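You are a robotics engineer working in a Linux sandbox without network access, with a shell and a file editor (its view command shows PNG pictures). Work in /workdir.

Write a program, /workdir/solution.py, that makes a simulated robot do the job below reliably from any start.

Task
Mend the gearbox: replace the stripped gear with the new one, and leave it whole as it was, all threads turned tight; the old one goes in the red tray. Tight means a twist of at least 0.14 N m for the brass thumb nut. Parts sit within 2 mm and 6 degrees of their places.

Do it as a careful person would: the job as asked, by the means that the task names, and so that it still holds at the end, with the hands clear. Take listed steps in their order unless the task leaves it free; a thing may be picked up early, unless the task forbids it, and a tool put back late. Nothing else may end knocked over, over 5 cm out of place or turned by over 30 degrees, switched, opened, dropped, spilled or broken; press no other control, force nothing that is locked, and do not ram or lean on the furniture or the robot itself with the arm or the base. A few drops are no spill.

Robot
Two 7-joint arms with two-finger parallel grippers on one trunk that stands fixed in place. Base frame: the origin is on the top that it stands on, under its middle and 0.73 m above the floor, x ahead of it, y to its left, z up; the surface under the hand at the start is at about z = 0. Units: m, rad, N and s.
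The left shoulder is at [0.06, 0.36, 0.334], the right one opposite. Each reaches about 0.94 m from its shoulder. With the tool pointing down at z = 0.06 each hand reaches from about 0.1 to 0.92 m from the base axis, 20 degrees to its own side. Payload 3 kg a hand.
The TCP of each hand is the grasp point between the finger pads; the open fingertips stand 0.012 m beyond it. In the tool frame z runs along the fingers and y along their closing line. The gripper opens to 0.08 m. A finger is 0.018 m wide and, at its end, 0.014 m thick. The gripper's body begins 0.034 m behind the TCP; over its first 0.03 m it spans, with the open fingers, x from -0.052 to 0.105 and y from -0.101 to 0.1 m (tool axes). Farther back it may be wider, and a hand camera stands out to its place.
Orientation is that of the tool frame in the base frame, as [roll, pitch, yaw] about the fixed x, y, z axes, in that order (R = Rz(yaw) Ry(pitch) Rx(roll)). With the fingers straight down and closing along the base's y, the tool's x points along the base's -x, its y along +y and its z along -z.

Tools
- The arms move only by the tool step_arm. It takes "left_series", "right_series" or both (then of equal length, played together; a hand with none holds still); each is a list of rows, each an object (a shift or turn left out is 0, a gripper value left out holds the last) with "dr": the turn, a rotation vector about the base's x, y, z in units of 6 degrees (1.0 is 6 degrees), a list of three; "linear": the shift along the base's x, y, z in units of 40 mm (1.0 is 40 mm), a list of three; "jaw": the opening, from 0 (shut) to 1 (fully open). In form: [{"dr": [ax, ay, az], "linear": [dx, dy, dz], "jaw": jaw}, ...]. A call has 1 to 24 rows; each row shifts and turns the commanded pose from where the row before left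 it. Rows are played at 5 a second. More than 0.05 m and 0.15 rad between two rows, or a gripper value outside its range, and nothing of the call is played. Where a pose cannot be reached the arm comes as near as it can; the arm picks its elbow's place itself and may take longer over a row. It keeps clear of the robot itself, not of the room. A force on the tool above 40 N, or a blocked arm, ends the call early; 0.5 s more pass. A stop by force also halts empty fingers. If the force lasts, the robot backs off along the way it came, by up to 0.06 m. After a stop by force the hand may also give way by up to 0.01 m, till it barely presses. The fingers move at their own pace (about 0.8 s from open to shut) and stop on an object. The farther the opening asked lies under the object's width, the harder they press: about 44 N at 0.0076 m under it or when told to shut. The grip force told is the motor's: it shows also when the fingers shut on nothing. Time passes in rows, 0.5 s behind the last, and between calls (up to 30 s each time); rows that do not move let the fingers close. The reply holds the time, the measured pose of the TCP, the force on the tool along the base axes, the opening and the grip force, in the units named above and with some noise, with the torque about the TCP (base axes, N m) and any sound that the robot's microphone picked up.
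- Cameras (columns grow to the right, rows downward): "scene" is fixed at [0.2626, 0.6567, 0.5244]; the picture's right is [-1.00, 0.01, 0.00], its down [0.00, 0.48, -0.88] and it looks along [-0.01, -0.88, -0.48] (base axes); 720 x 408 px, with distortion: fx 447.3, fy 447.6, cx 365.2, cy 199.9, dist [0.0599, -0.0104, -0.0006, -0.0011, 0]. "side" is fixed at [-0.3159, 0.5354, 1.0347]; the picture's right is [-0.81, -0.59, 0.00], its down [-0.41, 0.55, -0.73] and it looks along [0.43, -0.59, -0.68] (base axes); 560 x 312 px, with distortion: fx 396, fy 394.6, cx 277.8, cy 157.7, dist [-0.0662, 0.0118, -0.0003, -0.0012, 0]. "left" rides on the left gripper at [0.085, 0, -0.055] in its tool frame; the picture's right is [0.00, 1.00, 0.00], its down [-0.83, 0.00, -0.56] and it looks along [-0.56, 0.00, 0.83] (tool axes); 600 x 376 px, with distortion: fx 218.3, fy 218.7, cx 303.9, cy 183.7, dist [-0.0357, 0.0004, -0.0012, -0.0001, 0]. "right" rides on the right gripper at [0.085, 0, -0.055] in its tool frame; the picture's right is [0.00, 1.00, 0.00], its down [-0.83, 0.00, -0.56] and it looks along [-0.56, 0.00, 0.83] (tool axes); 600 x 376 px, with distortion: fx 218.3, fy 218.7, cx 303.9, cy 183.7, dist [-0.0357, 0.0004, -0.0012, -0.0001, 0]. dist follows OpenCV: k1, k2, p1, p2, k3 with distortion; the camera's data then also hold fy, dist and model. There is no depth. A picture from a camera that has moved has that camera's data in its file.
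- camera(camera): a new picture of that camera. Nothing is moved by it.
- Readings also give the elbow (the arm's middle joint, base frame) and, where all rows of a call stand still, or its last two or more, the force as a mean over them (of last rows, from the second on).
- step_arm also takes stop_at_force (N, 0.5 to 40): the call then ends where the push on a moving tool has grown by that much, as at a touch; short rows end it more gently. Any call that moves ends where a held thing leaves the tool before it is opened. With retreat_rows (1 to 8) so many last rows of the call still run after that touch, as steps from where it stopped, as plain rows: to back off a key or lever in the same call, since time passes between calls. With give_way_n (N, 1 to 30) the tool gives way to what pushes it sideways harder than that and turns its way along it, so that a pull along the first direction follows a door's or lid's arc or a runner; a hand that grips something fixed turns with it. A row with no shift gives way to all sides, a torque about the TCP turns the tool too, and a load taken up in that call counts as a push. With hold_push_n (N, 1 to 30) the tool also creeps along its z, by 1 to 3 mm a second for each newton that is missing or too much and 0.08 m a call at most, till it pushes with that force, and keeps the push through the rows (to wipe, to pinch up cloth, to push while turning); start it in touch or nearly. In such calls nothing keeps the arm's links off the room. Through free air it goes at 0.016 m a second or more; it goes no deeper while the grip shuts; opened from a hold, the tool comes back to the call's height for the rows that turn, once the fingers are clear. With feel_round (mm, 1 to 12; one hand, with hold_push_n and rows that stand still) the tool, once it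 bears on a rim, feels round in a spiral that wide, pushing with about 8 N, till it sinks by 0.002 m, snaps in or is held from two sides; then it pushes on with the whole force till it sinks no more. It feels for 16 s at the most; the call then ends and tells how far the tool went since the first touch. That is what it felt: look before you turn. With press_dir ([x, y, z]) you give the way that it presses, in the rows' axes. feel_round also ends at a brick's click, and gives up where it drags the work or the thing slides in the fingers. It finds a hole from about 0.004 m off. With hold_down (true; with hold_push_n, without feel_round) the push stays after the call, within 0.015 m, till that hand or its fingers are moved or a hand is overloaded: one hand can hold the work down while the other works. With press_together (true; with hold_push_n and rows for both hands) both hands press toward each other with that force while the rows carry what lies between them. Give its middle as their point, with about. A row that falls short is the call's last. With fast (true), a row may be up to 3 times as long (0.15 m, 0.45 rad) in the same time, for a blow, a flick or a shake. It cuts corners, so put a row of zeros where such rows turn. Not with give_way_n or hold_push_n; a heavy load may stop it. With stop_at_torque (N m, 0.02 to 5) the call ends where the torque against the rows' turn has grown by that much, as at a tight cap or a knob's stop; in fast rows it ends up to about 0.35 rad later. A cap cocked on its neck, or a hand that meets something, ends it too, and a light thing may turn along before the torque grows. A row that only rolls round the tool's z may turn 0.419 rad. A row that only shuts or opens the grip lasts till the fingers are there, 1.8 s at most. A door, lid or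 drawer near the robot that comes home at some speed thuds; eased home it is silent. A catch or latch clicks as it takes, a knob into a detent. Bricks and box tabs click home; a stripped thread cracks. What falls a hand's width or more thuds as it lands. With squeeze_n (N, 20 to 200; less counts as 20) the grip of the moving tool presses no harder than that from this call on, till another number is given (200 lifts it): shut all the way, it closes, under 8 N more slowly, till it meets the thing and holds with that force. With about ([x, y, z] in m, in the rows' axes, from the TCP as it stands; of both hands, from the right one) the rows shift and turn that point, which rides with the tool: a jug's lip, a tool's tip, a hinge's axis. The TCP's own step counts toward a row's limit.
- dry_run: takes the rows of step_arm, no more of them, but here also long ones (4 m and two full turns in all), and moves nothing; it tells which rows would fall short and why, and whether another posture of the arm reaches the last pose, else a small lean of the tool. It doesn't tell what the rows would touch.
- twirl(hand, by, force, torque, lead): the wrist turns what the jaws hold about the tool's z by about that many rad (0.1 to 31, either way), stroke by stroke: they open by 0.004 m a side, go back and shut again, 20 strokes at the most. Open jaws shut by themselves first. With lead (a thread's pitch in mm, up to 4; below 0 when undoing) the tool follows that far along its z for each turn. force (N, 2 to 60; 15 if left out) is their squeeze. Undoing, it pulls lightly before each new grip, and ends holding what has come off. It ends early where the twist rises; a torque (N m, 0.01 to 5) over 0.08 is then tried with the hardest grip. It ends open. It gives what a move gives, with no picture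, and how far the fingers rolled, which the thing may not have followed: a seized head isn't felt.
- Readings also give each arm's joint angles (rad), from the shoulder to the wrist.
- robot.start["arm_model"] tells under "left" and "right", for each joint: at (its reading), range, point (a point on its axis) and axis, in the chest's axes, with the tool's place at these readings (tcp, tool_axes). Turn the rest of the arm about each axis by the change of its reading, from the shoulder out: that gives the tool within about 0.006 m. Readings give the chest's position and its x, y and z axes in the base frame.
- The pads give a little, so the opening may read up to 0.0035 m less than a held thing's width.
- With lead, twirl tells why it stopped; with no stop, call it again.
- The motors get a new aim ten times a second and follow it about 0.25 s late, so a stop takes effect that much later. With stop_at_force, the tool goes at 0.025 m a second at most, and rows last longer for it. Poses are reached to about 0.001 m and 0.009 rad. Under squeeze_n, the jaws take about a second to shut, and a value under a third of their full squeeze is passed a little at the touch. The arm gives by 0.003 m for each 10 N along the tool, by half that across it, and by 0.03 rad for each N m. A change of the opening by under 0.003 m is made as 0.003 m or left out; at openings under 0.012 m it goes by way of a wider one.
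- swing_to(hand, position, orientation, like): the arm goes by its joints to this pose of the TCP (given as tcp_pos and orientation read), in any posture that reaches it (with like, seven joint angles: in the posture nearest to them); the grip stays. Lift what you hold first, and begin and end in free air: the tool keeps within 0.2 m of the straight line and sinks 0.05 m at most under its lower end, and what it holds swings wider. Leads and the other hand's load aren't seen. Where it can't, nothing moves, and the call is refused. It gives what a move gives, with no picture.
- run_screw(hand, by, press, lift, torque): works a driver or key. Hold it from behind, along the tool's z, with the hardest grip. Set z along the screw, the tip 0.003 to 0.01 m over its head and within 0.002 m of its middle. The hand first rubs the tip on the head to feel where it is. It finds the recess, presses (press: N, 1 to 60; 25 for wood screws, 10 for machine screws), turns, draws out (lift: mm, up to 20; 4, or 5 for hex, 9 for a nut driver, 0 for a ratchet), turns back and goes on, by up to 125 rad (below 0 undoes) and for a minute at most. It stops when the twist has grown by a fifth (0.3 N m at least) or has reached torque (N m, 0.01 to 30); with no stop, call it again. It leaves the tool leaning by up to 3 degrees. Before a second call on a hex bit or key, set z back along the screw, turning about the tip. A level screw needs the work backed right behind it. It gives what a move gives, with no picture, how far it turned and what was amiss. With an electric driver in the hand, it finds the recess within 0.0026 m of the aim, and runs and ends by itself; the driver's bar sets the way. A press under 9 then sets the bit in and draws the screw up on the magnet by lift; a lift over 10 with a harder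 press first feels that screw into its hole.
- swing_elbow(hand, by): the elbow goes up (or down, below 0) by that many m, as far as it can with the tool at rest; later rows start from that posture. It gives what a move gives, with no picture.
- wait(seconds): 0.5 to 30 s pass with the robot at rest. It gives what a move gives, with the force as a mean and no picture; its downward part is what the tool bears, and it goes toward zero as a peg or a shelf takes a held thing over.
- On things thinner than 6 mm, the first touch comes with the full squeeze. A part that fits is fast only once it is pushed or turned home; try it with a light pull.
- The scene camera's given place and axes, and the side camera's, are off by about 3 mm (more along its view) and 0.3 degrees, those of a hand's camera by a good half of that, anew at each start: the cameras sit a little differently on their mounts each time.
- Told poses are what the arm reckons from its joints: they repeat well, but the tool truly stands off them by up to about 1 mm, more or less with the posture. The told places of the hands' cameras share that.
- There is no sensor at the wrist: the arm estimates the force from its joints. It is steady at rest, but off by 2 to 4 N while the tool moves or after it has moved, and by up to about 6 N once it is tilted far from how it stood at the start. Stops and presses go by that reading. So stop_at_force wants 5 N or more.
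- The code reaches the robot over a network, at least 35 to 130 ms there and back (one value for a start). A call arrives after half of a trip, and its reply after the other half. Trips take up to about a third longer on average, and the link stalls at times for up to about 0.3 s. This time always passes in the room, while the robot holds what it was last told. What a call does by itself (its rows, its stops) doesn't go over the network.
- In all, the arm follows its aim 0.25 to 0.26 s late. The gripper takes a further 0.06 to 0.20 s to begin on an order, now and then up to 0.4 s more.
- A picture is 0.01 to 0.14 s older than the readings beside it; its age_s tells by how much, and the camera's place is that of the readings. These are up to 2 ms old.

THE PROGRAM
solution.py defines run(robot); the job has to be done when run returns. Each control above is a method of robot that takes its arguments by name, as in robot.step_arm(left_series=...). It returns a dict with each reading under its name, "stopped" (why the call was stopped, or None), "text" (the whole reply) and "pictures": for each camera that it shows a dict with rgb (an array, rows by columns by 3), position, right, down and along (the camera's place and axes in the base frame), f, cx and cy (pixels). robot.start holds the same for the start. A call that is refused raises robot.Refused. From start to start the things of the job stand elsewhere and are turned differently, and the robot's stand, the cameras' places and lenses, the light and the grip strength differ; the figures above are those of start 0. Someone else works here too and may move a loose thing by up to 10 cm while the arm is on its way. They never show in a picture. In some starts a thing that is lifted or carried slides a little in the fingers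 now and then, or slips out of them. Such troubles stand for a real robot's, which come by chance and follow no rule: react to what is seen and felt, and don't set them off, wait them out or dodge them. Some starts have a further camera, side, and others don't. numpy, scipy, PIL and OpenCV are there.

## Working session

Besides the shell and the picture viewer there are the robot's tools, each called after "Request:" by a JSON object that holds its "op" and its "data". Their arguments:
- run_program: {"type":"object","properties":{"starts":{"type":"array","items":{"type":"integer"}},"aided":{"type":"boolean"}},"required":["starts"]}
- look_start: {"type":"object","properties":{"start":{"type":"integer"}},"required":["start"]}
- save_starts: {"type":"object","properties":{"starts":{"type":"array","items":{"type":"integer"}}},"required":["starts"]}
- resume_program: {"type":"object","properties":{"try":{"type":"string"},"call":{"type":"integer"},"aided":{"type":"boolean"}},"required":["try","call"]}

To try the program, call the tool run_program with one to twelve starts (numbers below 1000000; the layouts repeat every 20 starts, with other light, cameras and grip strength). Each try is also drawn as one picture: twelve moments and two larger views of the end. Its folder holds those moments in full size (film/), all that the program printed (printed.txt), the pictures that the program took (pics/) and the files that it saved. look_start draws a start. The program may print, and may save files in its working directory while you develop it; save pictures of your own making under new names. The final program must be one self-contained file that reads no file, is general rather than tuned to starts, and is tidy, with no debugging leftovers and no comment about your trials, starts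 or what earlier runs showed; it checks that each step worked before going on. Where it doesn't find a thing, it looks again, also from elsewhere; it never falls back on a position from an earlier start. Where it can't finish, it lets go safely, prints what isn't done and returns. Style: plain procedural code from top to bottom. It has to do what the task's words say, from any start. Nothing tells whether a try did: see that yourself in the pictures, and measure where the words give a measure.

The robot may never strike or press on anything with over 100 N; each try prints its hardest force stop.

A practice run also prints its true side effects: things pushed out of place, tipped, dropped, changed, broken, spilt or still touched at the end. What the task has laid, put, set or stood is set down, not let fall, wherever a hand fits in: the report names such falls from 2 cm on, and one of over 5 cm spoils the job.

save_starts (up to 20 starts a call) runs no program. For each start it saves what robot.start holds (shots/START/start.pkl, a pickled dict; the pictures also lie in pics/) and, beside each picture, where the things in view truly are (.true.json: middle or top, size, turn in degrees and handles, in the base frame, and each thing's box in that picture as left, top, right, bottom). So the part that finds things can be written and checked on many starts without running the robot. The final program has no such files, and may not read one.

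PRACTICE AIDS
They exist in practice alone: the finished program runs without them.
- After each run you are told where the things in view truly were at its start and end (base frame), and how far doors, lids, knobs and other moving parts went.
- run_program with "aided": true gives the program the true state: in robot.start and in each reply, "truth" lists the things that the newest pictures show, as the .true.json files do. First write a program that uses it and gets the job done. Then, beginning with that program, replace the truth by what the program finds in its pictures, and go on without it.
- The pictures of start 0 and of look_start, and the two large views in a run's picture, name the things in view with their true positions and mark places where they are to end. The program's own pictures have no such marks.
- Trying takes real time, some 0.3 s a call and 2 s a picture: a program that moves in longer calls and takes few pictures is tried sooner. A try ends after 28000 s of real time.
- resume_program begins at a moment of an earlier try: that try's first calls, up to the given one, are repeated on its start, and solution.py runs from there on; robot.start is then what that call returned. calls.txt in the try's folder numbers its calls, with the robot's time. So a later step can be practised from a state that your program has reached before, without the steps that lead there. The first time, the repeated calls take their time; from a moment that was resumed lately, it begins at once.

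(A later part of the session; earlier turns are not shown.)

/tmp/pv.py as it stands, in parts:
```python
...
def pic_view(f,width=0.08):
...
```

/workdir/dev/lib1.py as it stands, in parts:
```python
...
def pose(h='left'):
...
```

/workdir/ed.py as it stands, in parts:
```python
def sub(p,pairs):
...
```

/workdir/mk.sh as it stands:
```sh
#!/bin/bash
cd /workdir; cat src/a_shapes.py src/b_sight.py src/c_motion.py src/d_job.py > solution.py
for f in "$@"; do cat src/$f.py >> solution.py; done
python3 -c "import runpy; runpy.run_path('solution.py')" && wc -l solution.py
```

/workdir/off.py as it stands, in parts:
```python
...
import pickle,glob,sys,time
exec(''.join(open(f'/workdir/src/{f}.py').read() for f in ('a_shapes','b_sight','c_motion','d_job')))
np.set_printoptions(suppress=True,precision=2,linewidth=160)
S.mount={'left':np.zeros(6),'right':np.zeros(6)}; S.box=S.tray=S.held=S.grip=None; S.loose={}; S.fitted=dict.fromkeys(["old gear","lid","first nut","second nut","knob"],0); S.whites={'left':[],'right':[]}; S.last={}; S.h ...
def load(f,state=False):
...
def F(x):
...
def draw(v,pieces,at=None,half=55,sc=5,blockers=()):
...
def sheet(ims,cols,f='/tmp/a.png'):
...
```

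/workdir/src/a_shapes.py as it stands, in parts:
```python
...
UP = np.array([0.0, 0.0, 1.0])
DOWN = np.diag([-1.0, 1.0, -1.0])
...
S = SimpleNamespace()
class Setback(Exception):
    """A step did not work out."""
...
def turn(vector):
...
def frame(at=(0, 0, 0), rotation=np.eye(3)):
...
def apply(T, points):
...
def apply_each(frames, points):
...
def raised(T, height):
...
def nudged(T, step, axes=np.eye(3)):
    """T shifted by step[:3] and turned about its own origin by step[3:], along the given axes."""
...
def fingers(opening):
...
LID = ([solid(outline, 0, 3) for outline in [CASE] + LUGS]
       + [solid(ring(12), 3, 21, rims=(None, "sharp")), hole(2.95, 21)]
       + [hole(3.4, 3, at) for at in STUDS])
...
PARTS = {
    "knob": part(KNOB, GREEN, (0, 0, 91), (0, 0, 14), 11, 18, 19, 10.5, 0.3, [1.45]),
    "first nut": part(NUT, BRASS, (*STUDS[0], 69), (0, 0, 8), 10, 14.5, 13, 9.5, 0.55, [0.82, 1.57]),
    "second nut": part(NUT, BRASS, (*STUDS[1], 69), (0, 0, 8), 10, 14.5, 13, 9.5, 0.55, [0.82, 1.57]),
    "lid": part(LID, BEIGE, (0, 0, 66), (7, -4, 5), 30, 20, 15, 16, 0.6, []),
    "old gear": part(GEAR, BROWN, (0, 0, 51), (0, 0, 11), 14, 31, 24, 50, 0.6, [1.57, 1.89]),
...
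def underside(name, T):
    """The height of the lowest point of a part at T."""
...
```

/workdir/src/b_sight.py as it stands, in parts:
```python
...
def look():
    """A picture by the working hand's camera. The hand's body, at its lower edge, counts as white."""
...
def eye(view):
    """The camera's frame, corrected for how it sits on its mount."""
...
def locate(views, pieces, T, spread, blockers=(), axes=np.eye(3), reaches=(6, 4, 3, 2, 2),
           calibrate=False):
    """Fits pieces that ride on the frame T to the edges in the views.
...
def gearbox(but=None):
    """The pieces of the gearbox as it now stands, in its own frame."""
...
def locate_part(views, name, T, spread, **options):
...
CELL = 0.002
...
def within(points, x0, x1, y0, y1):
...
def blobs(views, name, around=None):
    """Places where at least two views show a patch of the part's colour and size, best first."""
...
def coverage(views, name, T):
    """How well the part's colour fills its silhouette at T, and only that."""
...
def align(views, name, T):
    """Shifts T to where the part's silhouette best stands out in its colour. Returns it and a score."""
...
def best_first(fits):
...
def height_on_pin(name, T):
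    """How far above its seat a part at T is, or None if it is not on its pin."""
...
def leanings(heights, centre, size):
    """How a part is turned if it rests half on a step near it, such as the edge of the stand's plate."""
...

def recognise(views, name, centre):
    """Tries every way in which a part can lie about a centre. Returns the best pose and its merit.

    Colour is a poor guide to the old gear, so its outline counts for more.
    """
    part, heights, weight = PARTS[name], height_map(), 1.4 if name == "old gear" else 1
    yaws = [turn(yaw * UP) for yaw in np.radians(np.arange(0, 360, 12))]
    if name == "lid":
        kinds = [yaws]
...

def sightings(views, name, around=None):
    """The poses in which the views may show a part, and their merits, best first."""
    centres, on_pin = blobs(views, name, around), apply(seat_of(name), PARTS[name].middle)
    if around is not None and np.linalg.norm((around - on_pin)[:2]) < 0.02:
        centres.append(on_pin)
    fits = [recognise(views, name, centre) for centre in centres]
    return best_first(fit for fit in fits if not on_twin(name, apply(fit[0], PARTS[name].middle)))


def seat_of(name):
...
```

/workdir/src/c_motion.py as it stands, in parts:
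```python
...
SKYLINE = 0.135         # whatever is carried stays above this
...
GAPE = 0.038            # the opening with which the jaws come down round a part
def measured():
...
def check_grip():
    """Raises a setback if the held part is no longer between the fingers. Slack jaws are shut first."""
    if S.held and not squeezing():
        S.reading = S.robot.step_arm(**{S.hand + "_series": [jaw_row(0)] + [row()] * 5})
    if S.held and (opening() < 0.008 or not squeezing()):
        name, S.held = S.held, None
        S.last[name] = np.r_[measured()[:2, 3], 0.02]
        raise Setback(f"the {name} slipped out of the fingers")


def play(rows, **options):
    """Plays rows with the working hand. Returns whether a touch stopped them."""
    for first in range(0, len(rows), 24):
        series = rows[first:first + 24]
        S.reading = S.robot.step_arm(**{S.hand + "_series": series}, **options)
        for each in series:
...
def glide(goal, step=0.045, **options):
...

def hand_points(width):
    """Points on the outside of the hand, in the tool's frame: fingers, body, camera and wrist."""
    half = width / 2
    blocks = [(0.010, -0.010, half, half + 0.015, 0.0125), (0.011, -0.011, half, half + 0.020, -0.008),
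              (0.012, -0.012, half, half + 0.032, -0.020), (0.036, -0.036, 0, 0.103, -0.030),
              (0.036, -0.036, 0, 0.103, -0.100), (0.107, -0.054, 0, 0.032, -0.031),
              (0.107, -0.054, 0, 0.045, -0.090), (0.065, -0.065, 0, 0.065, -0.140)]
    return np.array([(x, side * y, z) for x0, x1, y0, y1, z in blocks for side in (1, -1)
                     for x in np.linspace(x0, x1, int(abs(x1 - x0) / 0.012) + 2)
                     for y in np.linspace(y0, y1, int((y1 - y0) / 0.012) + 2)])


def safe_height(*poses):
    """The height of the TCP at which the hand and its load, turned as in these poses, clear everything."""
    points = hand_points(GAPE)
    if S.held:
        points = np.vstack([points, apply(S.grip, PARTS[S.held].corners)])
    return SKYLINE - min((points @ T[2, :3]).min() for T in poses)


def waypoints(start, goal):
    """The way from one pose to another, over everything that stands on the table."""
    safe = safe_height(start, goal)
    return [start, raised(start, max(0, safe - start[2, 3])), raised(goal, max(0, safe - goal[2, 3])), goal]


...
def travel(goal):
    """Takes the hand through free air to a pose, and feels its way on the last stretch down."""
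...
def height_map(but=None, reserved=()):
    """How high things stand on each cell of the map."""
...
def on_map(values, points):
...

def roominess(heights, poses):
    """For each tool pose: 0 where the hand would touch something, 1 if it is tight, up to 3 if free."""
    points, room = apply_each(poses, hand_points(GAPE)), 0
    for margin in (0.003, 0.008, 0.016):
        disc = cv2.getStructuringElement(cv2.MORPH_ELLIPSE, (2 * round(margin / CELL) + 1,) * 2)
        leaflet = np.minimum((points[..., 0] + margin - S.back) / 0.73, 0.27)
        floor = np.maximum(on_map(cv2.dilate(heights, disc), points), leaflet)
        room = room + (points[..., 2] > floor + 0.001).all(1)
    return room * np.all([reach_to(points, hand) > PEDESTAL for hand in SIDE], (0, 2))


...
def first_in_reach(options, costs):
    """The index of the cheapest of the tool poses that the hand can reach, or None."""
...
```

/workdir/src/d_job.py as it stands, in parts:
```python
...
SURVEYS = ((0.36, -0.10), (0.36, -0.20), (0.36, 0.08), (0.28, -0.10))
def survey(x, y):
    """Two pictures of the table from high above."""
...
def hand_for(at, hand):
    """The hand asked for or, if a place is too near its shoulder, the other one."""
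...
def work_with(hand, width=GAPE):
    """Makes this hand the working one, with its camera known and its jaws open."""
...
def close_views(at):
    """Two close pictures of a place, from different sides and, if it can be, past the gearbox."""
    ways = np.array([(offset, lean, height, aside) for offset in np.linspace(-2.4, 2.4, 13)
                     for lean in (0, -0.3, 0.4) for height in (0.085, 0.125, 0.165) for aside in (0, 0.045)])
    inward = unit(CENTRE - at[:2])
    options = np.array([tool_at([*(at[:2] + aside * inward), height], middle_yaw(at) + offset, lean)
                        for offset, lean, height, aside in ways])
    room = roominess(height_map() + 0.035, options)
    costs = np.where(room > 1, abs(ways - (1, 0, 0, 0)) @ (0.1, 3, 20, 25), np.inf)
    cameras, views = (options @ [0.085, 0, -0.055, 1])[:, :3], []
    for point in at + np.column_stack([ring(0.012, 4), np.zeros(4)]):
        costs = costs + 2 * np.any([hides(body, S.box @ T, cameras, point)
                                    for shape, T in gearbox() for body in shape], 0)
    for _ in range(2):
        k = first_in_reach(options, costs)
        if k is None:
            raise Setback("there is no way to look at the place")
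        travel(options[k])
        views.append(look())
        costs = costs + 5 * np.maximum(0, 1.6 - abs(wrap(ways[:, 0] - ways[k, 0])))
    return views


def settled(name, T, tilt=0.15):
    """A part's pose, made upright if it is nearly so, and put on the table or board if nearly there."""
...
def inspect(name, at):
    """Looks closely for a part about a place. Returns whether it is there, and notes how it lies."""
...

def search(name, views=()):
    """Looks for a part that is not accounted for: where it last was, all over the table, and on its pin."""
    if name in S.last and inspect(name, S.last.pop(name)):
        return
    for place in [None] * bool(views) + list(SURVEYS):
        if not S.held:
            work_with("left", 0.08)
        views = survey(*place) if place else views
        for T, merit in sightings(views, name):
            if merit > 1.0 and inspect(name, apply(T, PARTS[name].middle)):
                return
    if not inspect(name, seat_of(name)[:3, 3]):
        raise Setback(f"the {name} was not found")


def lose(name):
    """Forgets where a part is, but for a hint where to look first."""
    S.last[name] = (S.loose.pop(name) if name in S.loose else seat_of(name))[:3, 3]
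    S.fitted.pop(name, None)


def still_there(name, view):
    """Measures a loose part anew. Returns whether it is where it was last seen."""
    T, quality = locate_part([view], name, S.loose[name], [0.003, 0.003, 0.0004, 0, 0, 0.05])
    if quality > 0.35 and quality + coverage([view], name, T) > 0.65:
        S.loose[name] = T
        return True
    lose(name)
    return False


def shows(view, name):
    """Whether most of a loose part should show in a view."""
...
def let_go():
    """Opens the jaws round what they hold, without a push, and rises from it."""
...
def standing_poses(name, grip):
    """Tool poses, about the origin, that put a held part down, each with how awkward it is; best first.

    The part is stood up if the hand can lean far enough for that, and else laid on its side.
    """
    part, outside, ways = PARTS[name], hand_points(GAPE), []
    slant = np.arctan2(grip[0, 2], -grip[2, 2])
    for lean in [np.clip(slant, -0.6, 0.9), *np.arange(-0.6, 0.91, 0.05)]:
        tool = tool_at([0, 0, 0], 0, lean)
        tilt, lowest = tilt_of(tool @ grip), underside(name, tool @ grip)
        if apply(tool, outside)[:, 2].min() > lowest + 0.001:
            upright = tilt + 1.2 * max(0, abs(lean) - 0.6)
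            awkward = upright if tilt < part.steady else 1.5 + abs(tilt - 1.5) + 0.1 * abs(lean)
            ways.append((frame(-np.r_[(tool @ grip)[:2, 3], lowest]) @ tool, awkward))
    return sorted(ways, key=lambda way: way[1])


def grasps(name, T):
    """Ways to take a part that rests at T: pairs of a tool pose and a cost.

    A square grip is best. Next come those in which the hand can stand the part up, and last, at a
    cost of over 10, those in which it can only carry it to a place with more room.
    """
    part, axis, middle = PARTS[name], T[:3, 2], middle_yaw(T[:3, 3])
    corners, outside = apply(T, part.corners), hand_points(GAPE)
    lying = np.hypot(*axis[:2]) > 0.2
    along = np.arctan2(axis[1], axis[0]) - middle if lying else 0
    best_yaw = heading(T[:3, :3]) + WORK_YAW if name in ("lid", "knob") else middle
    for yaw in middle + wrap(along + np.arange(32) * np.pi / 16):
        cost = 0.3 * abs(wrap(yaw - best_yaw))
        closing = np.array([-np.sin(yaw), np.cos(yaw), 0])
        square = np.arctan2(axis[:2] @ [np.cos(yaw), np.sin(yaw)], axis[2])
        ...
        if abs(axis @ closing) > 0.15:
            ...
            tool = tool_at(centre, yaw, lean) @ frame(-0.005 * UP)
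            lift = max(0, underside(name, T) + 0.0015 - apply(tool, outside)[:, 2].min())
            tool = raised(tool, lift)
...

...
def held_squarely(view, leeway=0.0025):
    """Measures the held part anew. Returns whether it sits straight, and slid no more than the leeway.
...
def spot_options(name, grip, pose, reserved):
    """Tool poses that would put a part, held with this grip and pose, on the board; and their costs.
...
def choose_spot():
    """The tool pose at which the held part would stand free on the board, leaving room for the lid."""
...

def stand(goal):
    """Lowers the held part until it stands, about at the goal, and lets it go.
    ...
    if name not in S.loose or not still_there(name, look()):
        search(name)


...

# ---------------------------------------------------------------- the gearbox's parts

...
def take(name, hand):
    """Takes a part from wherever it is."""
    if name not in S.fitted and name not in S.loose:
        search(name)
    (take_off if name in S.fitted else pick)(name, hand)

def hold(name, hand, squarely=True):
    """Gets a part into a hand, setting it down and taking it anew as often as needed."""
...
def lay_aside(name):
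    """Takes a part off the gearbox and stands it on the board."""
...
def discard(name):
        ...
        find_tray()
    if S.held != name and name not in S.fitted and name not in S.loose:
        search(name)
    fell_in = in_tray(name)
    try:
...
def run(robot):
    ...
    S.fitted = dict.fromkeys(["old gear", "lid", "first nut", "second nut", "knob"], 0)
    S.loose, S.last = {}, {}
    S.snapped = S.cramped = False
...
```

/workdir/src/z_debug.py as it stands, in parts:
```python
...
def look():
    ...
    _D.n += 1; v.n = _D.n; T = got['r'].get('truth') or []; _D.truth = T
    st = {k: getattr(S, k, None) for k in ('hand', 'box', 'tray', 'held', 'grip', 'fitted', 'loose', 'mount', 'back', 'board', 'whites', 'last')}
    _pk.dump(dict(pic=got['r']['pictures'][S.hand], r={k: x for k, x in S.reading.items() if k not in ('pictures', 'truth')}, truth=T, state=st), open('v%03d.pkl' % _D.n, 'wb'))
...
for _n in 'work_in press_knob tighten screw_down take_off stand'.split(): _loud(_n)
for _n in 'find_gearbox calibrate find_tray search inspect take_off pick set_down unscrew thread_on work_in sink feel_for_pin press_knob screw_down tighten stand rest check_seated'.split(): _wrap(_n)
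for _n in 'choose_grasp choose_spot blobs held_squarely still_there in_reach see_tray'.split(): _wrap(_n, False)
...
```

View /tmp/a.png

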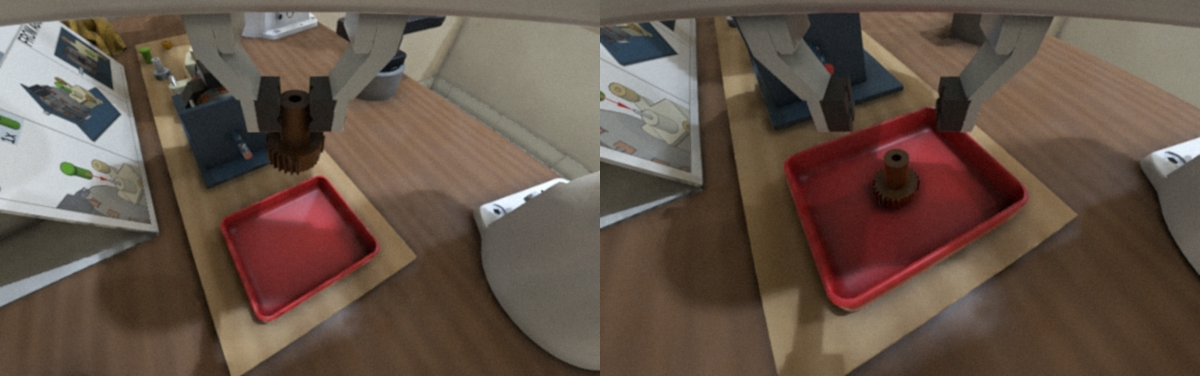

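```bash
cd /workdir; cat > /tmp/h14.py <<'E'
exec(open('/tmp/pv.py').read())
d='/workdir/runs/048_start402/pics/'
vs=[pic_view(d+n+'_left.png') for n in ('007','009','013','015','017','023')]
S.box=frame((0.253,-0.103,0)); S.box,q=locate(vs,gearbox(),S.box,[0.005,0.005,0.0005,0,0,0.03],reaches=(8,6,4,3,2,2,2),calibrate=True); S.board=S.box; print(F(S.box),q)
S.fitted={'old gear':0}; S.loose={'knob':frame((0.338,-0.208,0.009)),'new gear':frame((0.225,-0.21,0.009)),'second nut':frame((0.338,-0.358,0.009)),'first nut':frame((0.305,-0.373,0.009))}
ims=[]
for a,b in (('212','216'),('245','249'),('260','264'),('267','269'),('271','273')):
    vs=[pic_view(d+n+'_left.png') for n in (a,b)]; t0=time.process_time()
    fits=sightings(vs,'lid',np.array([0.278,-0.266,0.01]) if int(a)<266 else None)
    print(a,b,[(F(T),round(m,2)) for T,m in fits[:2]],'cpu %.1f'%(time.process_time()-t0))
    if int(a)<266: ims+=[draw(v,[(LID,fits[0][0])],np.array([0.279,-0.275,0.02]),half=100,sc=2) for v in vs]
sheet(ims,3)
E
python3 /tmp/h14.py
```

```text
<253.1 -102.0 0.4 y0.000 t0.000> 0.7757698
212 216 [('<278.1 -270.1 15.6 y-0.674 t0.229>', np.float64(1.79))] cpu 2.1
245 249 [('<280.7 -269.1 15.6 y-0.734 t0.225>', np.float64(1.78)), ('<204.4 -214.5 17.9 y1.876 t0.039>', np.float64(0.69))] cpu 4.1
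260 264 [('<280.8 -269.0 15.5 y-0.734 t0.224>', np.float64(1.79)), ('<204.4 -215.9 17.1 y1.901 t0.032>', np.float64(0.69))] cpu 3.9
267 269 [('<253.1 -101.6 64.6 y0.003 t0.036>', np.float64(1.49)), ('<121.4 368.3 2.2 y-2.059 t0.032>', np.float64(0.78))] cpu 11.2
271 273 [('<253.5 -101.7 64.6 y0.010 t0.034>', np.float64(1.45)), ('<110.9 -344.9 11.5 y-1.698 t0.042>', np.float64(0.94))] cpu 9.9
```

```bash
cd /workdir; cat > /tmp/h14.py <<'E'
exec(open('/tmp/pv.py').read())
d='/workdir/runs/048_start402/pics/'
V={f[-12:-9]:pic_view(f) for f in sorted(glob.glob(d+'*_left.png'))[1:50]}
print(list(V)[28:]); print(np.array(S.whites['left'])[[0,1,2,5,10,20,24,25,26,27,28,29,30]].T)
vs=[V[n] for n in ('007','009','013','015','017','023')]
S.box=frame((0.253,-0.103,0)); S.box,q=locate(vs,gearbox(),S.box,[0.005,0.005,0.0005,0,0,0.03],reaches=(8,6,4,3,2,2,2),calibrate=True); S.board=S.box; print(F(S.box),q)
S.fitted={'old gear':0}; S.loose={'knob':frame((0.338,-0.208,0.009)),'new gear':frame((0.225,-0.21,0.009)),'second nut':frame((0.338,-0.358,0.009)),'first nut':frame((0.305,-0.373,0.009))}
ims=[]
for n in list(V)[28:]: print(n,F(V[n].tool@frame(rotation=DOWN)),end='; ')
for a,b,at in (('212','216',(0.278,-0.266,0.01)),('245','249',(0.278,-0.266,0.01)),('260','264',(0.281,-0.268,0.015))):
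    vs=[V[n] for n in (a,b)]; t0=time.process_time()
    fits=sightings(vs,'lid',np.array(at))
    print(a,b,np.array(blobs(vs,'lid',np.array(at)))*1e3,[(F(T),round(m,2)) for T,m in fits[:2]],'cpu %.1f'%(time.process_time()-t0))
    ims+=[draw(v,[(LID,fits[0][0])],np.array([0.279,-0.275,0.02]),half=100,sc=2) for v in vs]
    if a=='245':
        S.loose['lid']=settled('lid',fits[0][0]); v=V['255']; v.fingers=fingers(0.038)
        T,q=locate_part([v],'lid',S.loose['lid'],[0.003,0.003,0.0004,0,0,0.05]); print('still',F(S.loose['lid']),F(T),q,coverage([v],'lid',T)); im=draw(v,[(LID,T)],np.array([0.279,-0.275,0.02]),half=100,sc=2); del S.loose['lid']
sheet(ims+[im],4)
E
python3 /tmp/h14.py
```

```text
['255', '260', '264', '267', '269', '271', '273', '278', '282', '286', '288', '290', '292', '298', '305', '308', '310', '312', '314', '317', '319']
[[ 0.07  0.08  0.01  0.14  0.06  0.21  0.12  0.2   0.18  0.05  0.15  0.18  0.05]
 [-0.17 -0.17 -0.06 -0.2  -0.21 -0.39 -0.23 -0.34 -0.38 -0.12 -0.28 -0.37 -0.12]]
<253.1 -102.0 0.4 y0.000 t0.000> 0.7757698
255 <280.1 -267.8 95.0 y-1.819 t0.007>; 260 <280.0 -267.8 84.5 y-1.214 t0.009>; 264 <281.2 -267.2 85.6 y0.382 t0.005>; 267 <360.7 -39.2 299.2 y-0.001 t0.443>; 269 <360.9 -138.5 299.5 y0.001 t0.444>; 271 <360.9 -139.6 299.2 y0.001 t0.444>; 273 <360.3 -239.5 298.7 y0.000 t0.444>; 278 <261.8 -105.5 124.1 y-0.748 t0.008>; 282 <261.4 -105.8 124.5 y2.336 t0.014>; 286 <361.3 140.8 300.1 y-0.002 t0.444>; 288 <360.4 40.6 299.6 y0.006 t0.446>; 290 <281.5 -38.5 299.5 y0.005 t0.446>; 292 <280.6 -139.2 299.5 y0.005 t0.445>; 298 <251.7 -101.2 123.8 y1.925 t0.012>; 305 <252.7 -100.8 163.8 y-0.760 t0.005>; 308 <359.5 -39.7 299.0 y-0.002 t0.447>; 310 <359.9 -140.0 298.6 y-0.002 t0.447>; 312 <360.3 -139.3 299.8 y-0.002 t0.447>; 314 <360.3 -239.5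 299.0 y-0.002 t0.447>; 317 <360.9 140.2 299.1 y-0.002 t0.448>; 319 <360.3 41.4 299.8 y-0.002 t0.447>; 212 216 [[ 284. -276.    8.]
 [ 196. -208.   32.]
 [ 284. -372.   24.]] [('<278.1 -270.1 15.6 y-0.674 t0.229>', np.float64(1.81)), ('<193.7 -205.8 24.3 y0.420 t0.028>', np.float64(0.66))] cpu 6.0
245 249 [[ 288. -280.    8.]
 [ 192. -212.   24.]
 [ 280. -372.   24.]] [('<280.0 -266.8 14.9 y-0.681 t0.091>', np.float64(1.23)), ('<190.5 -212.7 20.3 y0.405 t0.017>', np.float64(0.72))] cpu 5.9
still <280.0 -266.8 14.9 y-0.681 t0.000> <280.4 -268.4 14.9 y-0.744 t0.000> 0.34967735 0.8420925
260 264 [[ 288. -276.    8.]
 [ 196. -212.   32.]
 [ 288. -376.   24.]] [('<286.8 -273.0 16.5 y-0.772 t0.066>', np.float64(1.04)), ('<297.8 -406.5 8.6 y1.938 t0.017>', np.float64(0.76))] cpu 5.9
```

View /tmp/a.png

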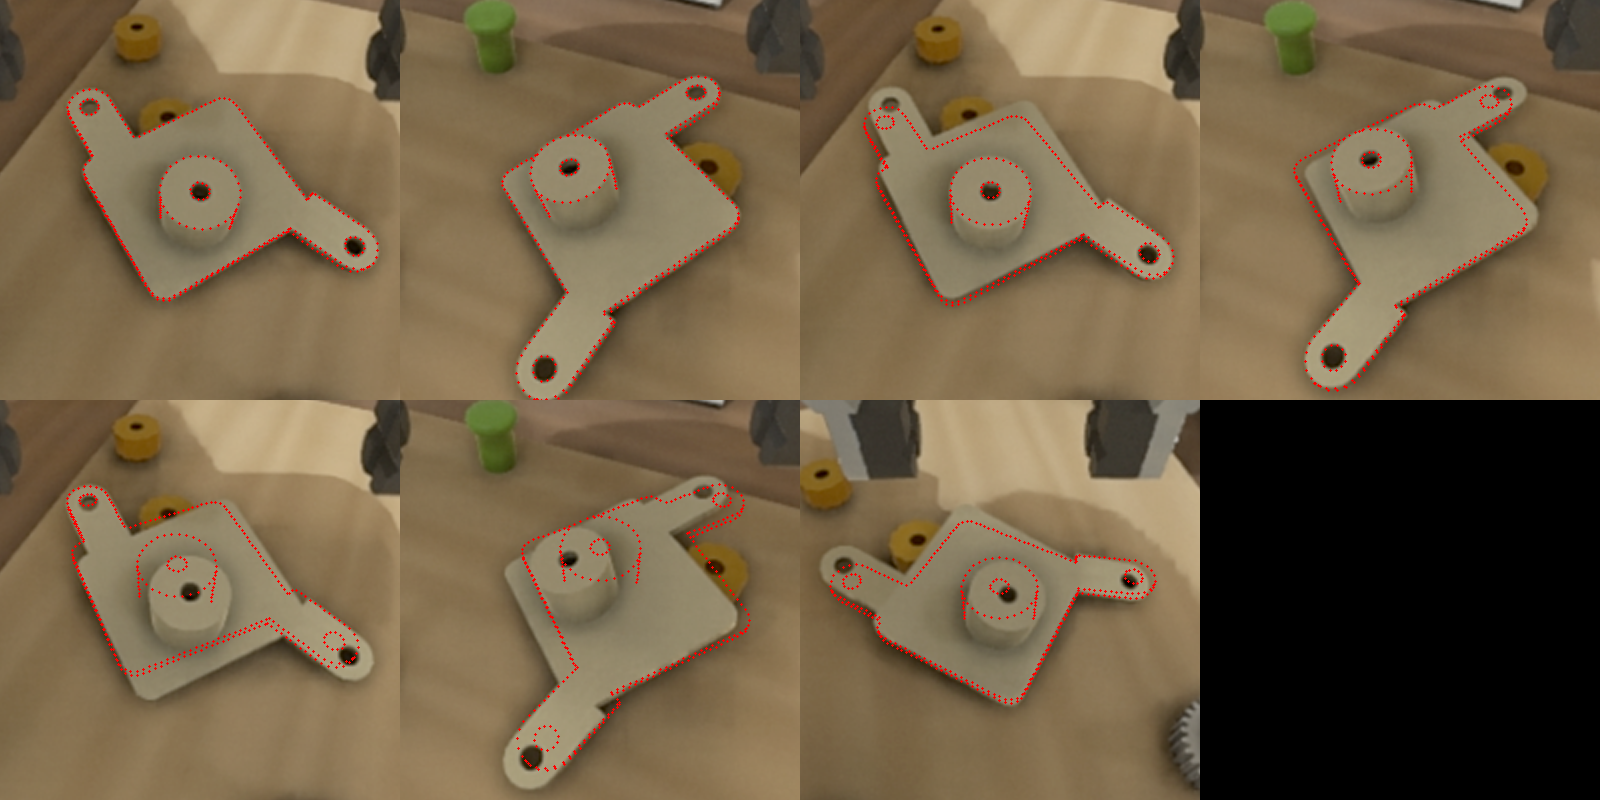

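```bash
cd /workdir; cat > /tmp/h15.py <<'E'
import glob,re,collections,numpy as np
rows=[]
for d in sorted(glob.glob('/workdir/runs/03[1-8]_start*')+glob.glob('/workdir/runs/04[0-7]_start*')):
    L=open(d+'/printed.txt').read().split('\n'); held=None
    for i,l in enumerate(L):
        if (m:=re.search(r'held ([a-z ]+) <',l)): held=m.group(1)
        m=re.search(r'\. stand <(\S+) (\S+) (\S+) y\S+ t([\d.]+)|^ *[\d.]+ +stand <(\S+) (\S+) (\S+) y\S+ t([\d.]+)',l)
        if not m: continue
        g=[x for x in m.groups() if x]; z=float(g[2]); st=[]; last=None
        for x in L[i+1:i+12]:
            if ' look ' in x: break
            p=re.search(r'play (\d+) <\S+ \S+ (\S+) .* w (\S+)',x)
            if p and float(p.group(3))<34:
                last=float(p.group(2))-z
                if 'stopped' in x: st.append(round(last,1))
        if last is not None: rows.append((d[-12:],held,float(g[3]),st,round(last,1)))
print(len(rows))
for sq in (True,False):
    R=[r for r in rows if (r[2]<0.05)==sq]
    print('square' if sq else 'slant',len(R),'stops',collections.Counter(len(r[3]) for r in R),'end',np.percentile([r[4] for r in R],[0,5,50,95,100]))
    for r in R:
        if r[4]>2.5 or len(r[3])>1 and r[3][0]>4: print('  ',r)
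E
python3 /tmp/h15.py
```

```text
209
square 125 stops Counter({1: 118, 3: 7}) end [-1.   -0.48  0.    1.86  9.9 ]
   ('s/031_start6', 'first nut', 0.002, [2.7, 2.7, 2.7], 2.7)
   ('/034_start28', 'first nut', 0.004, [4.1, 4.0, 4.0], 4.0)
   ('/034_start31', 'old gear', 0.0, [3.7, 3.6, 3.6], 3.6)
   ('038_start318', 'lid', 0.005, [12.5, 9.8, 9.9], 9.9)
   ('038_start318', 'first nut', 0.003, [3.0, 3.0, 2.9], 2.9)
slant 84 stops Counter({1: 82, 3: 2}) end [-3.2   -1.57  -0.25   1.285 19.7  ]
   ('s/031_start1', 'first nut', 0.6, [3.0, 3.0, 3.0], 3.0)
   ('/034_start21', 'new gear', 0.302, [2.8, 2.7, 2.8], 2.8)
   ('046_start318', 'first nut', 0.8, [19.7], 19.7)
```

```bash
cd /workdir; cat > /tmp/e4.py <<'E'
exec(open('/workdir/ed.py').read())
sub('b_sight',[
(('def recognise(views, name, centre):','def sightings('),'''def judge(views, name, T, heights):
    """Fits a part to the views from a guess. Returns its pose, and a merit for outline, colour and support.

    Colour is a poor guide to the old gear, so its outline counts for more.
    """
    T, quality = locate_part(views, name, T, [0.003] * 3 + [0.06, 0.06, 0.1], reaches=(5, 4, 3, 3, 2, 2))
    corners, height = apply(T, PARTS[name].corners), height_on_pin(name, T)
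    if height is None:
        gap = (corners[:, 2] - on_map(heights, corners)).min()
        doubt = min(50 * abs(gap), 0.15 if gap > 0 else 0.25)
    else:
        doubt = 0.5 * (height < -0.0018)
    quality *= 1.4 if name == "old gear" else 1
    return T, quality + coverage(views, name, T) + 0.1 * (abs(T[2, 2]) > 0.98) - doubt


def recognise(views, name, centre):
    """Tries every way in which a part can lie about a centre. Returns the best pose and its merit.

    A middling fit may have caught on the wrong edges, so it is jolted for as long as that helps.
    """
    part, heights = PARTS[name], height_map()
    yaws = [turn(yaw * UP) for yaw in np.radians(np.arange(0, 360, 12))]
    if name == "lid":
        kinds = [yaws]
    else:
        ends = [np.eye(3), turn([np.pi, 0, 0])]
        kinds = ([[end] for end in ends] + [yaws @ turn([0, tilt, 0]) for tilt in part.lying]
                 + [[lean @ end] for lean in leanings(heights, centre, part.size) for end in ends])
    guesses = []
    for kind in kinds:
        aligned = best_first(align(views, name, frame(centre - way @ part.middle, way)) for way in kind)
        guesses += [T for T, _ in aligned[:5]]
    for T in guesses[:2]:
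        corners = apply(T, part.corners)
        guesses.append(raised(T, -(corners[:, 2] - on_map(heights, corners)).min()))
    if np.linalg.norm(centre[:2] - seat_of(name)[:2, 3]) < 2 * part.size:
        guesses += [raised(seat_of(name), height) for height in np.arange(0, part.entry, 0.004)]
    best, before = best_first(judge(views, name, T, heights) for T in guesses)[0], 0.8
    while before + 0.03 < best[1] < 1.6:
        T, before = best
        jolts = [side * step for step in np.diag([0.005] * 3 + [0.15] * 3) for side in (1, -1)]
        best = best_first([best] + [judge(views, name, nudged(T, jolt), heights) for jolt in jolts])[0]
    return best


'''),
])
sub('c_motion',[
('S.last[name] = np.r_[measured()[:2, 3], 0.02]','S.hints[name] = [np.r_[measured()[:2, 3], 0.02]]'),
(('def safe_height(','def waypoints('),'''def hand_and_load():
    return np.vstack([HAND, apply(S.grip, PARTS[S.held].corners)]) if S.held else HAND


def safe_height(*poses):
    """The height of the TCP at which the hand and its load, turned as in these poses, clear everything."""
    return SKYLINE - min((hand_and_load() @ T[2, :3]).min() for T in poses)


'''),
('''def hand_points(width):
    """Points on the outside of the hand, in the tool's frame: fingers, body, camera and wrist."""
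    half = width / 2
''','''def hand_points(half):
    """Points on the outside of the hand, in the tool's frame: fingers, body, camera and wrist."""
'''),
('''def hand_and_load():''','''HAND = hand_points(GAPE / 2)


def hand_and_load():'''),
('def roominess(heights, poses):','def roominess(heights, poses, outside=HAND):'),
('apply_each(poses, hand_points(GAPE)), 0','apply_each(poses, outside), 0'),
])
sub('d_job',[
('''    """Two close pictures of a place, from different sides and, if it can be, past the gearbox."""
''','''    """Two close pictures of a place, from different sides and past the gearbox and a held lid."""
'''),
('''    room = roominess(height_map() + 0.035, options)
''','''    options = options @ frame([-0.045 * (S.held == "lid"), 0, 0])
    room = roominess(height_map() + 0.035, options, hand_and_load())
'''),
(('def search(name, views=()):','def still_there('),'''def turns_up(name, views=()):
    """Looks for a part where it is likeliest, then from high above, then on its pin and along the board."""
    if any(inspect(name, at) for at in S.hints.get(name, ())):
        return True
    for place in [None] * bool(views) + list(SURVEYS):
        if not S.held:
            work_with("left", 0.08)
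        views = survey(*place) if place else views
        for T, merit in sightings(views, name):
            if merit > 1.0 and inspect(name, apply(T, PARTS[name].middle)):
                return True
    sweep = apply(S.board, [(0, y, 0.02) for y in (-0.13, -0.25, 0.25)])
    return any(inspect(name, at) for at in (seat_of(name)[:3, 3], *sweep))


def missing(name):
    return name not in (S.held, *S.fitted, *S.loose)


def search(name, views=()):
    """Finds a part if it is not accounted for."""
    if missing(name) and not turns_up(name, views):
        raise Setback(f"the {name} was not found")


def lose(name):
    """Forgets where a part is, but for a hint where to look first."""
    S.hints[name] = [(S.loose.pop(name) if name in S.loose else seat_of(name))[:3, 3]]
    S.fitted.pop(name, None)


def parts_near(pose):
    return [name for name, T in S.loose.items() if np.linalg.norm((T - pose)[:2, 3]) < 0.16]


def recount(pose):
    """Looks anew for the parts that may have been moved to a place. Returns whether one has moved."""
    before = dict(S.loose)
    for name in PARTS:
        if name in parts_near(pose):
            lose(name)
        if missing(name):
            S.hints[name] = [S.hints[name][0], np.r_[pose[:2, 3], 0.02]]
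            turns_up(name)
    return any(name not in before or np.linalg.norm((T - before[name])[:2, 3]) > 0.01
               for name, T in S.loose.items())


'''),
('''        lose(name)
        raise Setback(f"the hand met something on its way to the {name}")''','''        lose(name)
        recount(goal)
        raise Setback(f"the hand met something on its way to the {name}")'''),
('''    part, outside, ways = PARTS[name], hand_points(GAPE), []
''','''    part, ways = PARTS[name], []
'''),
('if apply(tool, outside)[:, 2].min() > lowest + 0.001:','if apply(tool, HAND)[:, 2].min() > lowest + 0.001:'),
('''    corners, outside = apply(T, part.corners), hand_points(GAPE)
    lying = np.hypot(*axis[:2]) > 0.2
''','''    corners, lying = apply(T, part.corners), np.hypot(*axis[:2]) > 0.2
'''),
('apply(tool, outside)[:, 2].min())','apply(tool, HAND)[:, 2].min())'),
(('def stand(goal):','# ---------------------------------------------------------------- the gearbox\'s parts'),'''def lower(goal):
    """Lowers the held part until it bears on something. Returns whether that is about at the goal."""
    travel(raised(goal, 0.036))
    glide(raised(goal, -0.014), 0.003, stop_at_force=6)
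    return measured()[2, 3] < goal[2, 3] + 0.006


def stand(goal):
    """Stands the held part at the goal and lets it go, unless another part has been moved there.

    A part that was held at a slant may come to rest in any way, so it is looked at afresh.
    """
    name = S.held
    if not lower(goal):
        glide(raised(S.aim[S.hand], 0.04), 0.01)
        if recount(goal):
            raise Setback(f"another part stands where the {name} was to go")
        lower(goal)
    T = frame(measured()[:3, 3], goal[:3, :3]) @ S.grip
    S.loose[name] = settled(name, raised(T, goal[2, 3] - measured()[2, 3]), PARTS[name].steady + 0.05)
    let_go()
    if S.grip[2, 2] > -0.99:
        lose(name)
    else:
        still_there(name, look())
    search(name)


def set_down():
    """Stands the held part on a free spot of the board."""
    for _ in range(4):
        goal, grip = choose_spot(), S.grip
        travel(raised(goal, 0.07))
        view = look()
        held_squarely(view)
        gone = [other for other in parts_near(goal) if shows(view, other) and not still_there(other, view)]
        for other in gone:
            search(other)
        if not gone and grip[:3, 2] @ S.grip[:3, 2] > 0.99:
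            return stand(raised(goal, underside(S.held, goal @ grip) - underside(S.held, goal @ S.grip)))
    raise Setback(f"no spot for the {S.held} stayed free")


'''),
('''    if name not in S.fitted and name not in S.loose:
        search(name)
    (take_off''','''    search(name)
    (take_off'''),
('''    if S.held != name and name not in S.fitted and name not in S.loose:
        search(name)
    fell_in''','''    search(name)
    fell_in'''),
('S.loose, S.last = {}, {}','S.loose, S.hints = {}, {name: [] for name in PARTS}'),
('S.hints.get(name, ())','S.hints[name]'),
('S.hints[name] = [S.hints[name][0], np.r_[pose[:2, 3], 0.02]]','S.hints[name][1:] = [np.r_[pose[:2, 3], 0.02]]'),
])
E
cat ed.py; python3 /tmp/e4.py; grep -n "S.last\|hand_points\|'last'" src/*.py off.py res.py | cut -c1-150
```

```text
def sub(p,pairs):
    p='/workdir/src/'+p+'.py'; s=open(p).read()
    for a,b in pairs:
        if isinstance(a,tuple):
            assert s.count(a[0])==1,(p,a,s.count(a[0]))
            i=s.index(a[0]); j=s.index(a[1],i+1) if a[1] else len(s); s=s[:i]+b+s[j:]
        else:
            assert s.count(a)==1,(p,a,s.count(a)); s=s.replace(a,b)
    open(p,'w').write(s)
src/c_motion.py:118:def hand_points(half):
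src/c_motion.py:129:HAND = hand_points(GAPE / 2)
src/x_toss_old.py:18:        S.last[name] = np.r_[at[:2] + 2 * v, 0.02]
src/x_toss_old.py:19:        print('%6.1f' % S.reading['time_s'], 'TOSSED', name, np.round(S.last[name], 3))
src/y_toss.py:18:        S.last[name] = np.r_[measured()[:2, 3], 0.02]
src/y_toss.py:19:        print('%6.1f' % S.reading['time_s'], 'TOSSED', name, 'lean', lean, np.round(S.last[name], 3))
src/z_debug.py:38:    st = {k: getattr(S, k, None) for k in ('hand', 'box', 'tray', 'held', 'grip', 'fitted', 'loose', 'mount', 'back', 'board', 'whit
off.py:5:S.mount={'left':np.zeros(6),'right':np.zeros(6)}; S.box=S.tray=S.held=S.grip=None; S.loose={}; S.fitted=dict.fromkeys(["old gear","lid","firs
```

```bash
cd /workdir; cat > /tmp/e5.py <<'E'
exec(open('/workdir/ed.py').read())
sub('d_job',[
('''    if not S.held:
        work_with(hand_for(at, S.hand), 0.08)
    try:
        views = close_views(at)
    except Setback:
        return False
''','''    held = S.held
    if not held:
        work_with(hand_for(at, S.hand), 0.08)
    try:
        views = close_views(at)
    except Setback:
        if held and not S.held:
            raise
        return False
'''),
])
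E
python3 /tmp/e5.py
sed -i "s/S.last\[name\] = \(np.r_.*\)$/S.hints[name] = [\1]/; s/np.round(S.last\[name\], 3)/np.round(S.hints[name][0], 3)/" src/x_toss_old.py src/y_toss.py
sed -i "s/'whites', 'last')/'whites', 'hints')/; s/find_tray search inspect/find_tray turns_up recount lower inspect/" src/z_debug.py
sed -i "s/S.last={};/S.hints={n:[] for n in PARTS};/" off.py; cat res.py | head -30
cat >> /tmp/h14.py <<'E'
for a,b in (('278','282'),('298','305')):
    vs=[V[n] for n in (a,b)]; print('open case',[(F(T),round(m,2)) for T,m in sightings(vs,'lid',seat_of('lid')[:3,3])])
for a,b in (('267','269'),('271','273')):
    vs=[V[n] for n in (a,b)]; print('far',[(F(T),round(m,2)) for T,m in sightings(vs,'lid')])
E
(python3 /tmp/h14.py | tail -n +6 | sed 's/np.float64//g; s/^255.*319 <[^>]*>;//' | cut -c1-260) & python3 /tmp/h9.py | cut -c1-110 > /tmp/o9.txt; wait; cat /tmp/o9.txt
```

```text
"""practice-only: python3 res.py STATE.pkl 'code' -> solution.py that starts from a saved state and runs the code"""
import pickle,sys,subprocess,numpy as np
st=pickle.load(open(sys.argv[1],'rb'))['state']
subprocess.run(['/workdir/mk.sh','z_debug'])
np.set_printoptions(precision=8,threshold=100000)
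body='\n'.join('    '+l for l in sys.argv[2].strip().split('\n'))
open('/workdir/solution.py','a').write(f'''
from numpy import array, float32
def _run(robot):
    S.robot, S.reading, S.aim, S.calibrated = robot, robot.start, {{}}, {{"left", "right"}}
    S.snapped = S.cramped = False
    for S.hand in SIDE: S.aim[S.hand] = measured()
    for k, x in {st!r}.items(): setattr(S, k, x)
{body}
''')
 [ 196. -208.   32.]
 [ 284. -372.   24.]] [('<278.1 -270.1 15.6 y-0.674 t0.229>', (1.81)), ('<193.7 -205.8 24.3 y0.420 t0.028>', (0.66))] cpu 3.9
245 249 [[ 288. -280.    8.]
 [ 192. -212.   24.]
 [ 280. -372.   24.]] [('<280.7 -269.1 15.6 y-0.734 t0.225>', (1.82)), ('<190.5 -212.7 20.3 y0.405 t0.017>', (0.72))] cpu 5.0
still <280.7 -269.1 15.6 y-0.734 t0.225> <280.8 -268.8 15.6 y-0.735 t0.225> 0.8414969 0.9198519
260 264 [[ 288. -276.    8.]
 [ 196. -212.   32.]
 [ 288. -376.   24.]] [('<280.8 -269.0 15.5 y-0.734 t0.224>', (1.82)), ('<211.7 -216.7 38.9 y-2.960 t0.027>', (0.69))] cpu 6.1
open case [('<189.7 -173.2 14.2 y-0.411 t0.033>', (0.67)), ('<253.9 -102.8 72.7 y-0.008 t0.090>', (0.64)), ('<253.9 -102.8 72.7 y-0.008 t0.090>', (0.64))]
open case [('<253.7 -102.1 71.9 y-0.002 t0.022>', (0.79)), ('<253.7 -102.1 71.9 y-0.002 t0.022>', (0.79)), ('<348.7 -68.7 120.7 y-1.246 t0.049>', (0.64)), ('<270.6 5.8 111.6 y-0.210 t0.029>', (0.59))]
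far [('<331.9 63.5 8.5 y1.037 t0.012>', (0.75)), ('<131.0 -352.7 28.3 y-2.811 t0.040>', (0.73)), ('<158.2 -305.0 100.7 y-3.001 t0.003>', (0.7)), ('<168.9 -27.9 16.4 y1.129 t0.001>', (0.68)), ('<200.9 66.6 24.6 y1.480 t0.016>', (0.67))]
far [('<253.5 -101.7 64.6 y0.010 t0.034>', (1.32)), ('<120.7 -358.0 26.4 y3.064 t0.177>', (0.92)), ('<195.6 80.9 8.8 y-2.313 t0.004>', (0.72)), ('<167.2 -23.8 16.2 y0.924 t0.019>', (0.64)), ('<163.8 187.6 7.8 y0.890 t0.032>', (0.5))]
50 27 28 close 1.20 0.71 0.63 0.60 0.31 <357.0 18.1 21.8 y-0.002 t1.463>
50 29 30 far   *1.52 1.09 1.02 0.93 0.82 <113.0 53.0 0.4 y-0.156 t0.061>
50 31 32 far   *1.75 1.27 1.24 1.16 0.80 <112.8 51.4 0.1 y0.002 t0.013>
50 33 34 close *1.60 1.03 0.95 0.76 0.73 <110.9 50.5 0.2 y-0.013 t0.058>
50 35 36 far   *1.61 1.16 1.02 1.01 0.79 <111.7 51.6 -0.3 y0.003 t0.023>
50 39 40 far   1.25 1.05 1.03 1.01 0.99 <3.7 -52.8 16.9 y-1.796 t1.880>
60 31 32 close *1.47 0.97 0.95 0.91 <262.6 80.7 8.4 y0.199 t0.059>
60 33 34 far   1.02 0.94 0.93 0.91 0.85 <370.0 -251.7 11.4 y-0.002 t0.193>
60 37 38 far   1.07 1.05 1.03 1.03 0.98 <362.1 -152.6 10.1 y0.149 t0.088>
60 41 42 far   1.12 1.06 1.04 1.02 0.97 <360.1 -155.0 41.6 y0.478 t2.990>
63 27 28 close *1.63 0.73 0.71 0.63 0.63 <261.8 185.9 13.5 y0.004 t0.039>
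63 29 30 far   *1.70 1.41 1.05 1.03 0.75 <262.9 183.7 16.3 y0.000 t0.028>
63 31 32 close *1.54 0.75 0.64 0.60 0.59 <260.9 184.9 13.3 y0.168 t0.029>
63 33 34 far   *1.71 1.54 1.53 1.37 1.02 <261.4 191.9 6.7 y0.002 t0.030>
63 39 40 far   1.19 1.12 1.10 0.89 0.80 <331.0 175.0 32.4 y0.290 t0.054>
52 27 28 close *1.44 1.01 0.94 0.65 0.28 <248.2 144.0 100.5 y1.999 t1.436>
52 29 30 far   *1.36 1.24 1.07 0.82 0.81 <248.1 142.4 101.2 y2.067 t1.885>
```

```bash
cd /workdir; cat > src/w_block.py <<'E'

# ================================================================ practice-only: set a part down where another one stands
_rng = np.random.default_rng()
_done, _trap = set(), {}
_choose_spot, _shows = choose_spot, shows
def choose_spot():
    if _trap.get('armed'):
        _trap['armed'] = False
        victims = [n for n in S.loose if abs(S.loose[n][2, 3] - 0.009) < 0.003]; _rng.shuffle(victims)
        for victim in victims:
            T = S.loose.pop(victim)
            options, costs = spot_options(S.held, S.grip, standing_poses(S.held, S.grip)[0][0], [])
            local = apply_each(np.linalg.inv(options @ S.grip), [T[:3, 3]])[:, 0]
            hit = within(local[:, :2], -27, 43, -43, 33) if S.held == 'lid' else np.linalg.norm(local[:, :2], axis=1) < 0.02
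            k = first_in_reach(options, np.where(hit & np.isfinite(costs), _rng.random(len(costs)), np.inf))
            H = distance_transform_edt(height_map() < 0.011) * CELL
            for _ in range(200):
                a = _rng.uniform(0, 6.28); G = frame(_rng.uniform(0.05, 0.1) * np.array([np.cos(a), np.sin(a), 0])) @ T
                if on_map(H, G[:3, 3]) > 0.03 and within(apply(np.linalg.inv(S.board), G[:3, 3])[:2], -70, 90, -320, -70): break
            else: k = None
            if k is not None:
                S.loose[victim] = G; _trap['victim'] = victim
                print('%6.1f' % S.reading['time_s'], 'TRAP', S.held, 'onto', victim, np.round(T[:3, 3] * 1e3), 'local', np.round(local[k] * 1e3), 'ghost', np.round(G[:3, 3] * 1e3))
                return options[k]
            S.loose[victim] = T
    _trap['victim'] = None
    return _choose_spot()
def shows(view, name): return name != _trap.get('victim') and _shows(view, name)
def trap(key):
    name = key[2:]
    if key not in _done:
        hold(name, "left"); _done.add(key); _trap['armed'] = True
    lay_aside(name)
    print('%6.1f' % S.reading['time_s'], 'RECOVERED', name, {n: np.round(T[:2, 3] * 1e3).tolist() for n, T in S.loose.items()})
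STEPS = STEPS[:4] + tuple((trap, k, 'trap') for k in ('1 lid', '2 lid', '3 knob', '4 lid', '5 first nut', '6 lid'))
E
(timeout 560 python3 /tmp/h11.py 0 > /tmp/r0.txt 2>&1 &  timeout 560 python3 /tmp/h11.py 1 > /tmp/r1.txt 2>&1; wait); cat /tmp/r0.txt /tmp/r1.txt | grep -c ^ok;  cat /tmp/r0.txt /tmp/r1.txt | grep -v ^ok | grep -v "038_start318 first nut.*true 154"; cat /tmp/r0.txt /tmp/r1.txt | grep "was False" | grep ^ok | awk '{for(i=1;i<=NF;i++) if($i=="now") print $(i+1)}' | sort -n | tail -4; ./mk.sh w_block z_debug
```

```text
60
73 jobs
BAD /034_start21 new gear [7, 8] was False now 1.38 tilt 2 true 0 cpu 13.8
BAD /035_start45 knob [28, 29] was False now 1.39 tilt 90 true 88 cpu 2.5
73 jobs
BAD /035_start45 knob [32, 33] was False now 1.34 tilt 88 true 88 cpu 2.7
0.00
0.86
0.93
1.00
1831 solution.py
```

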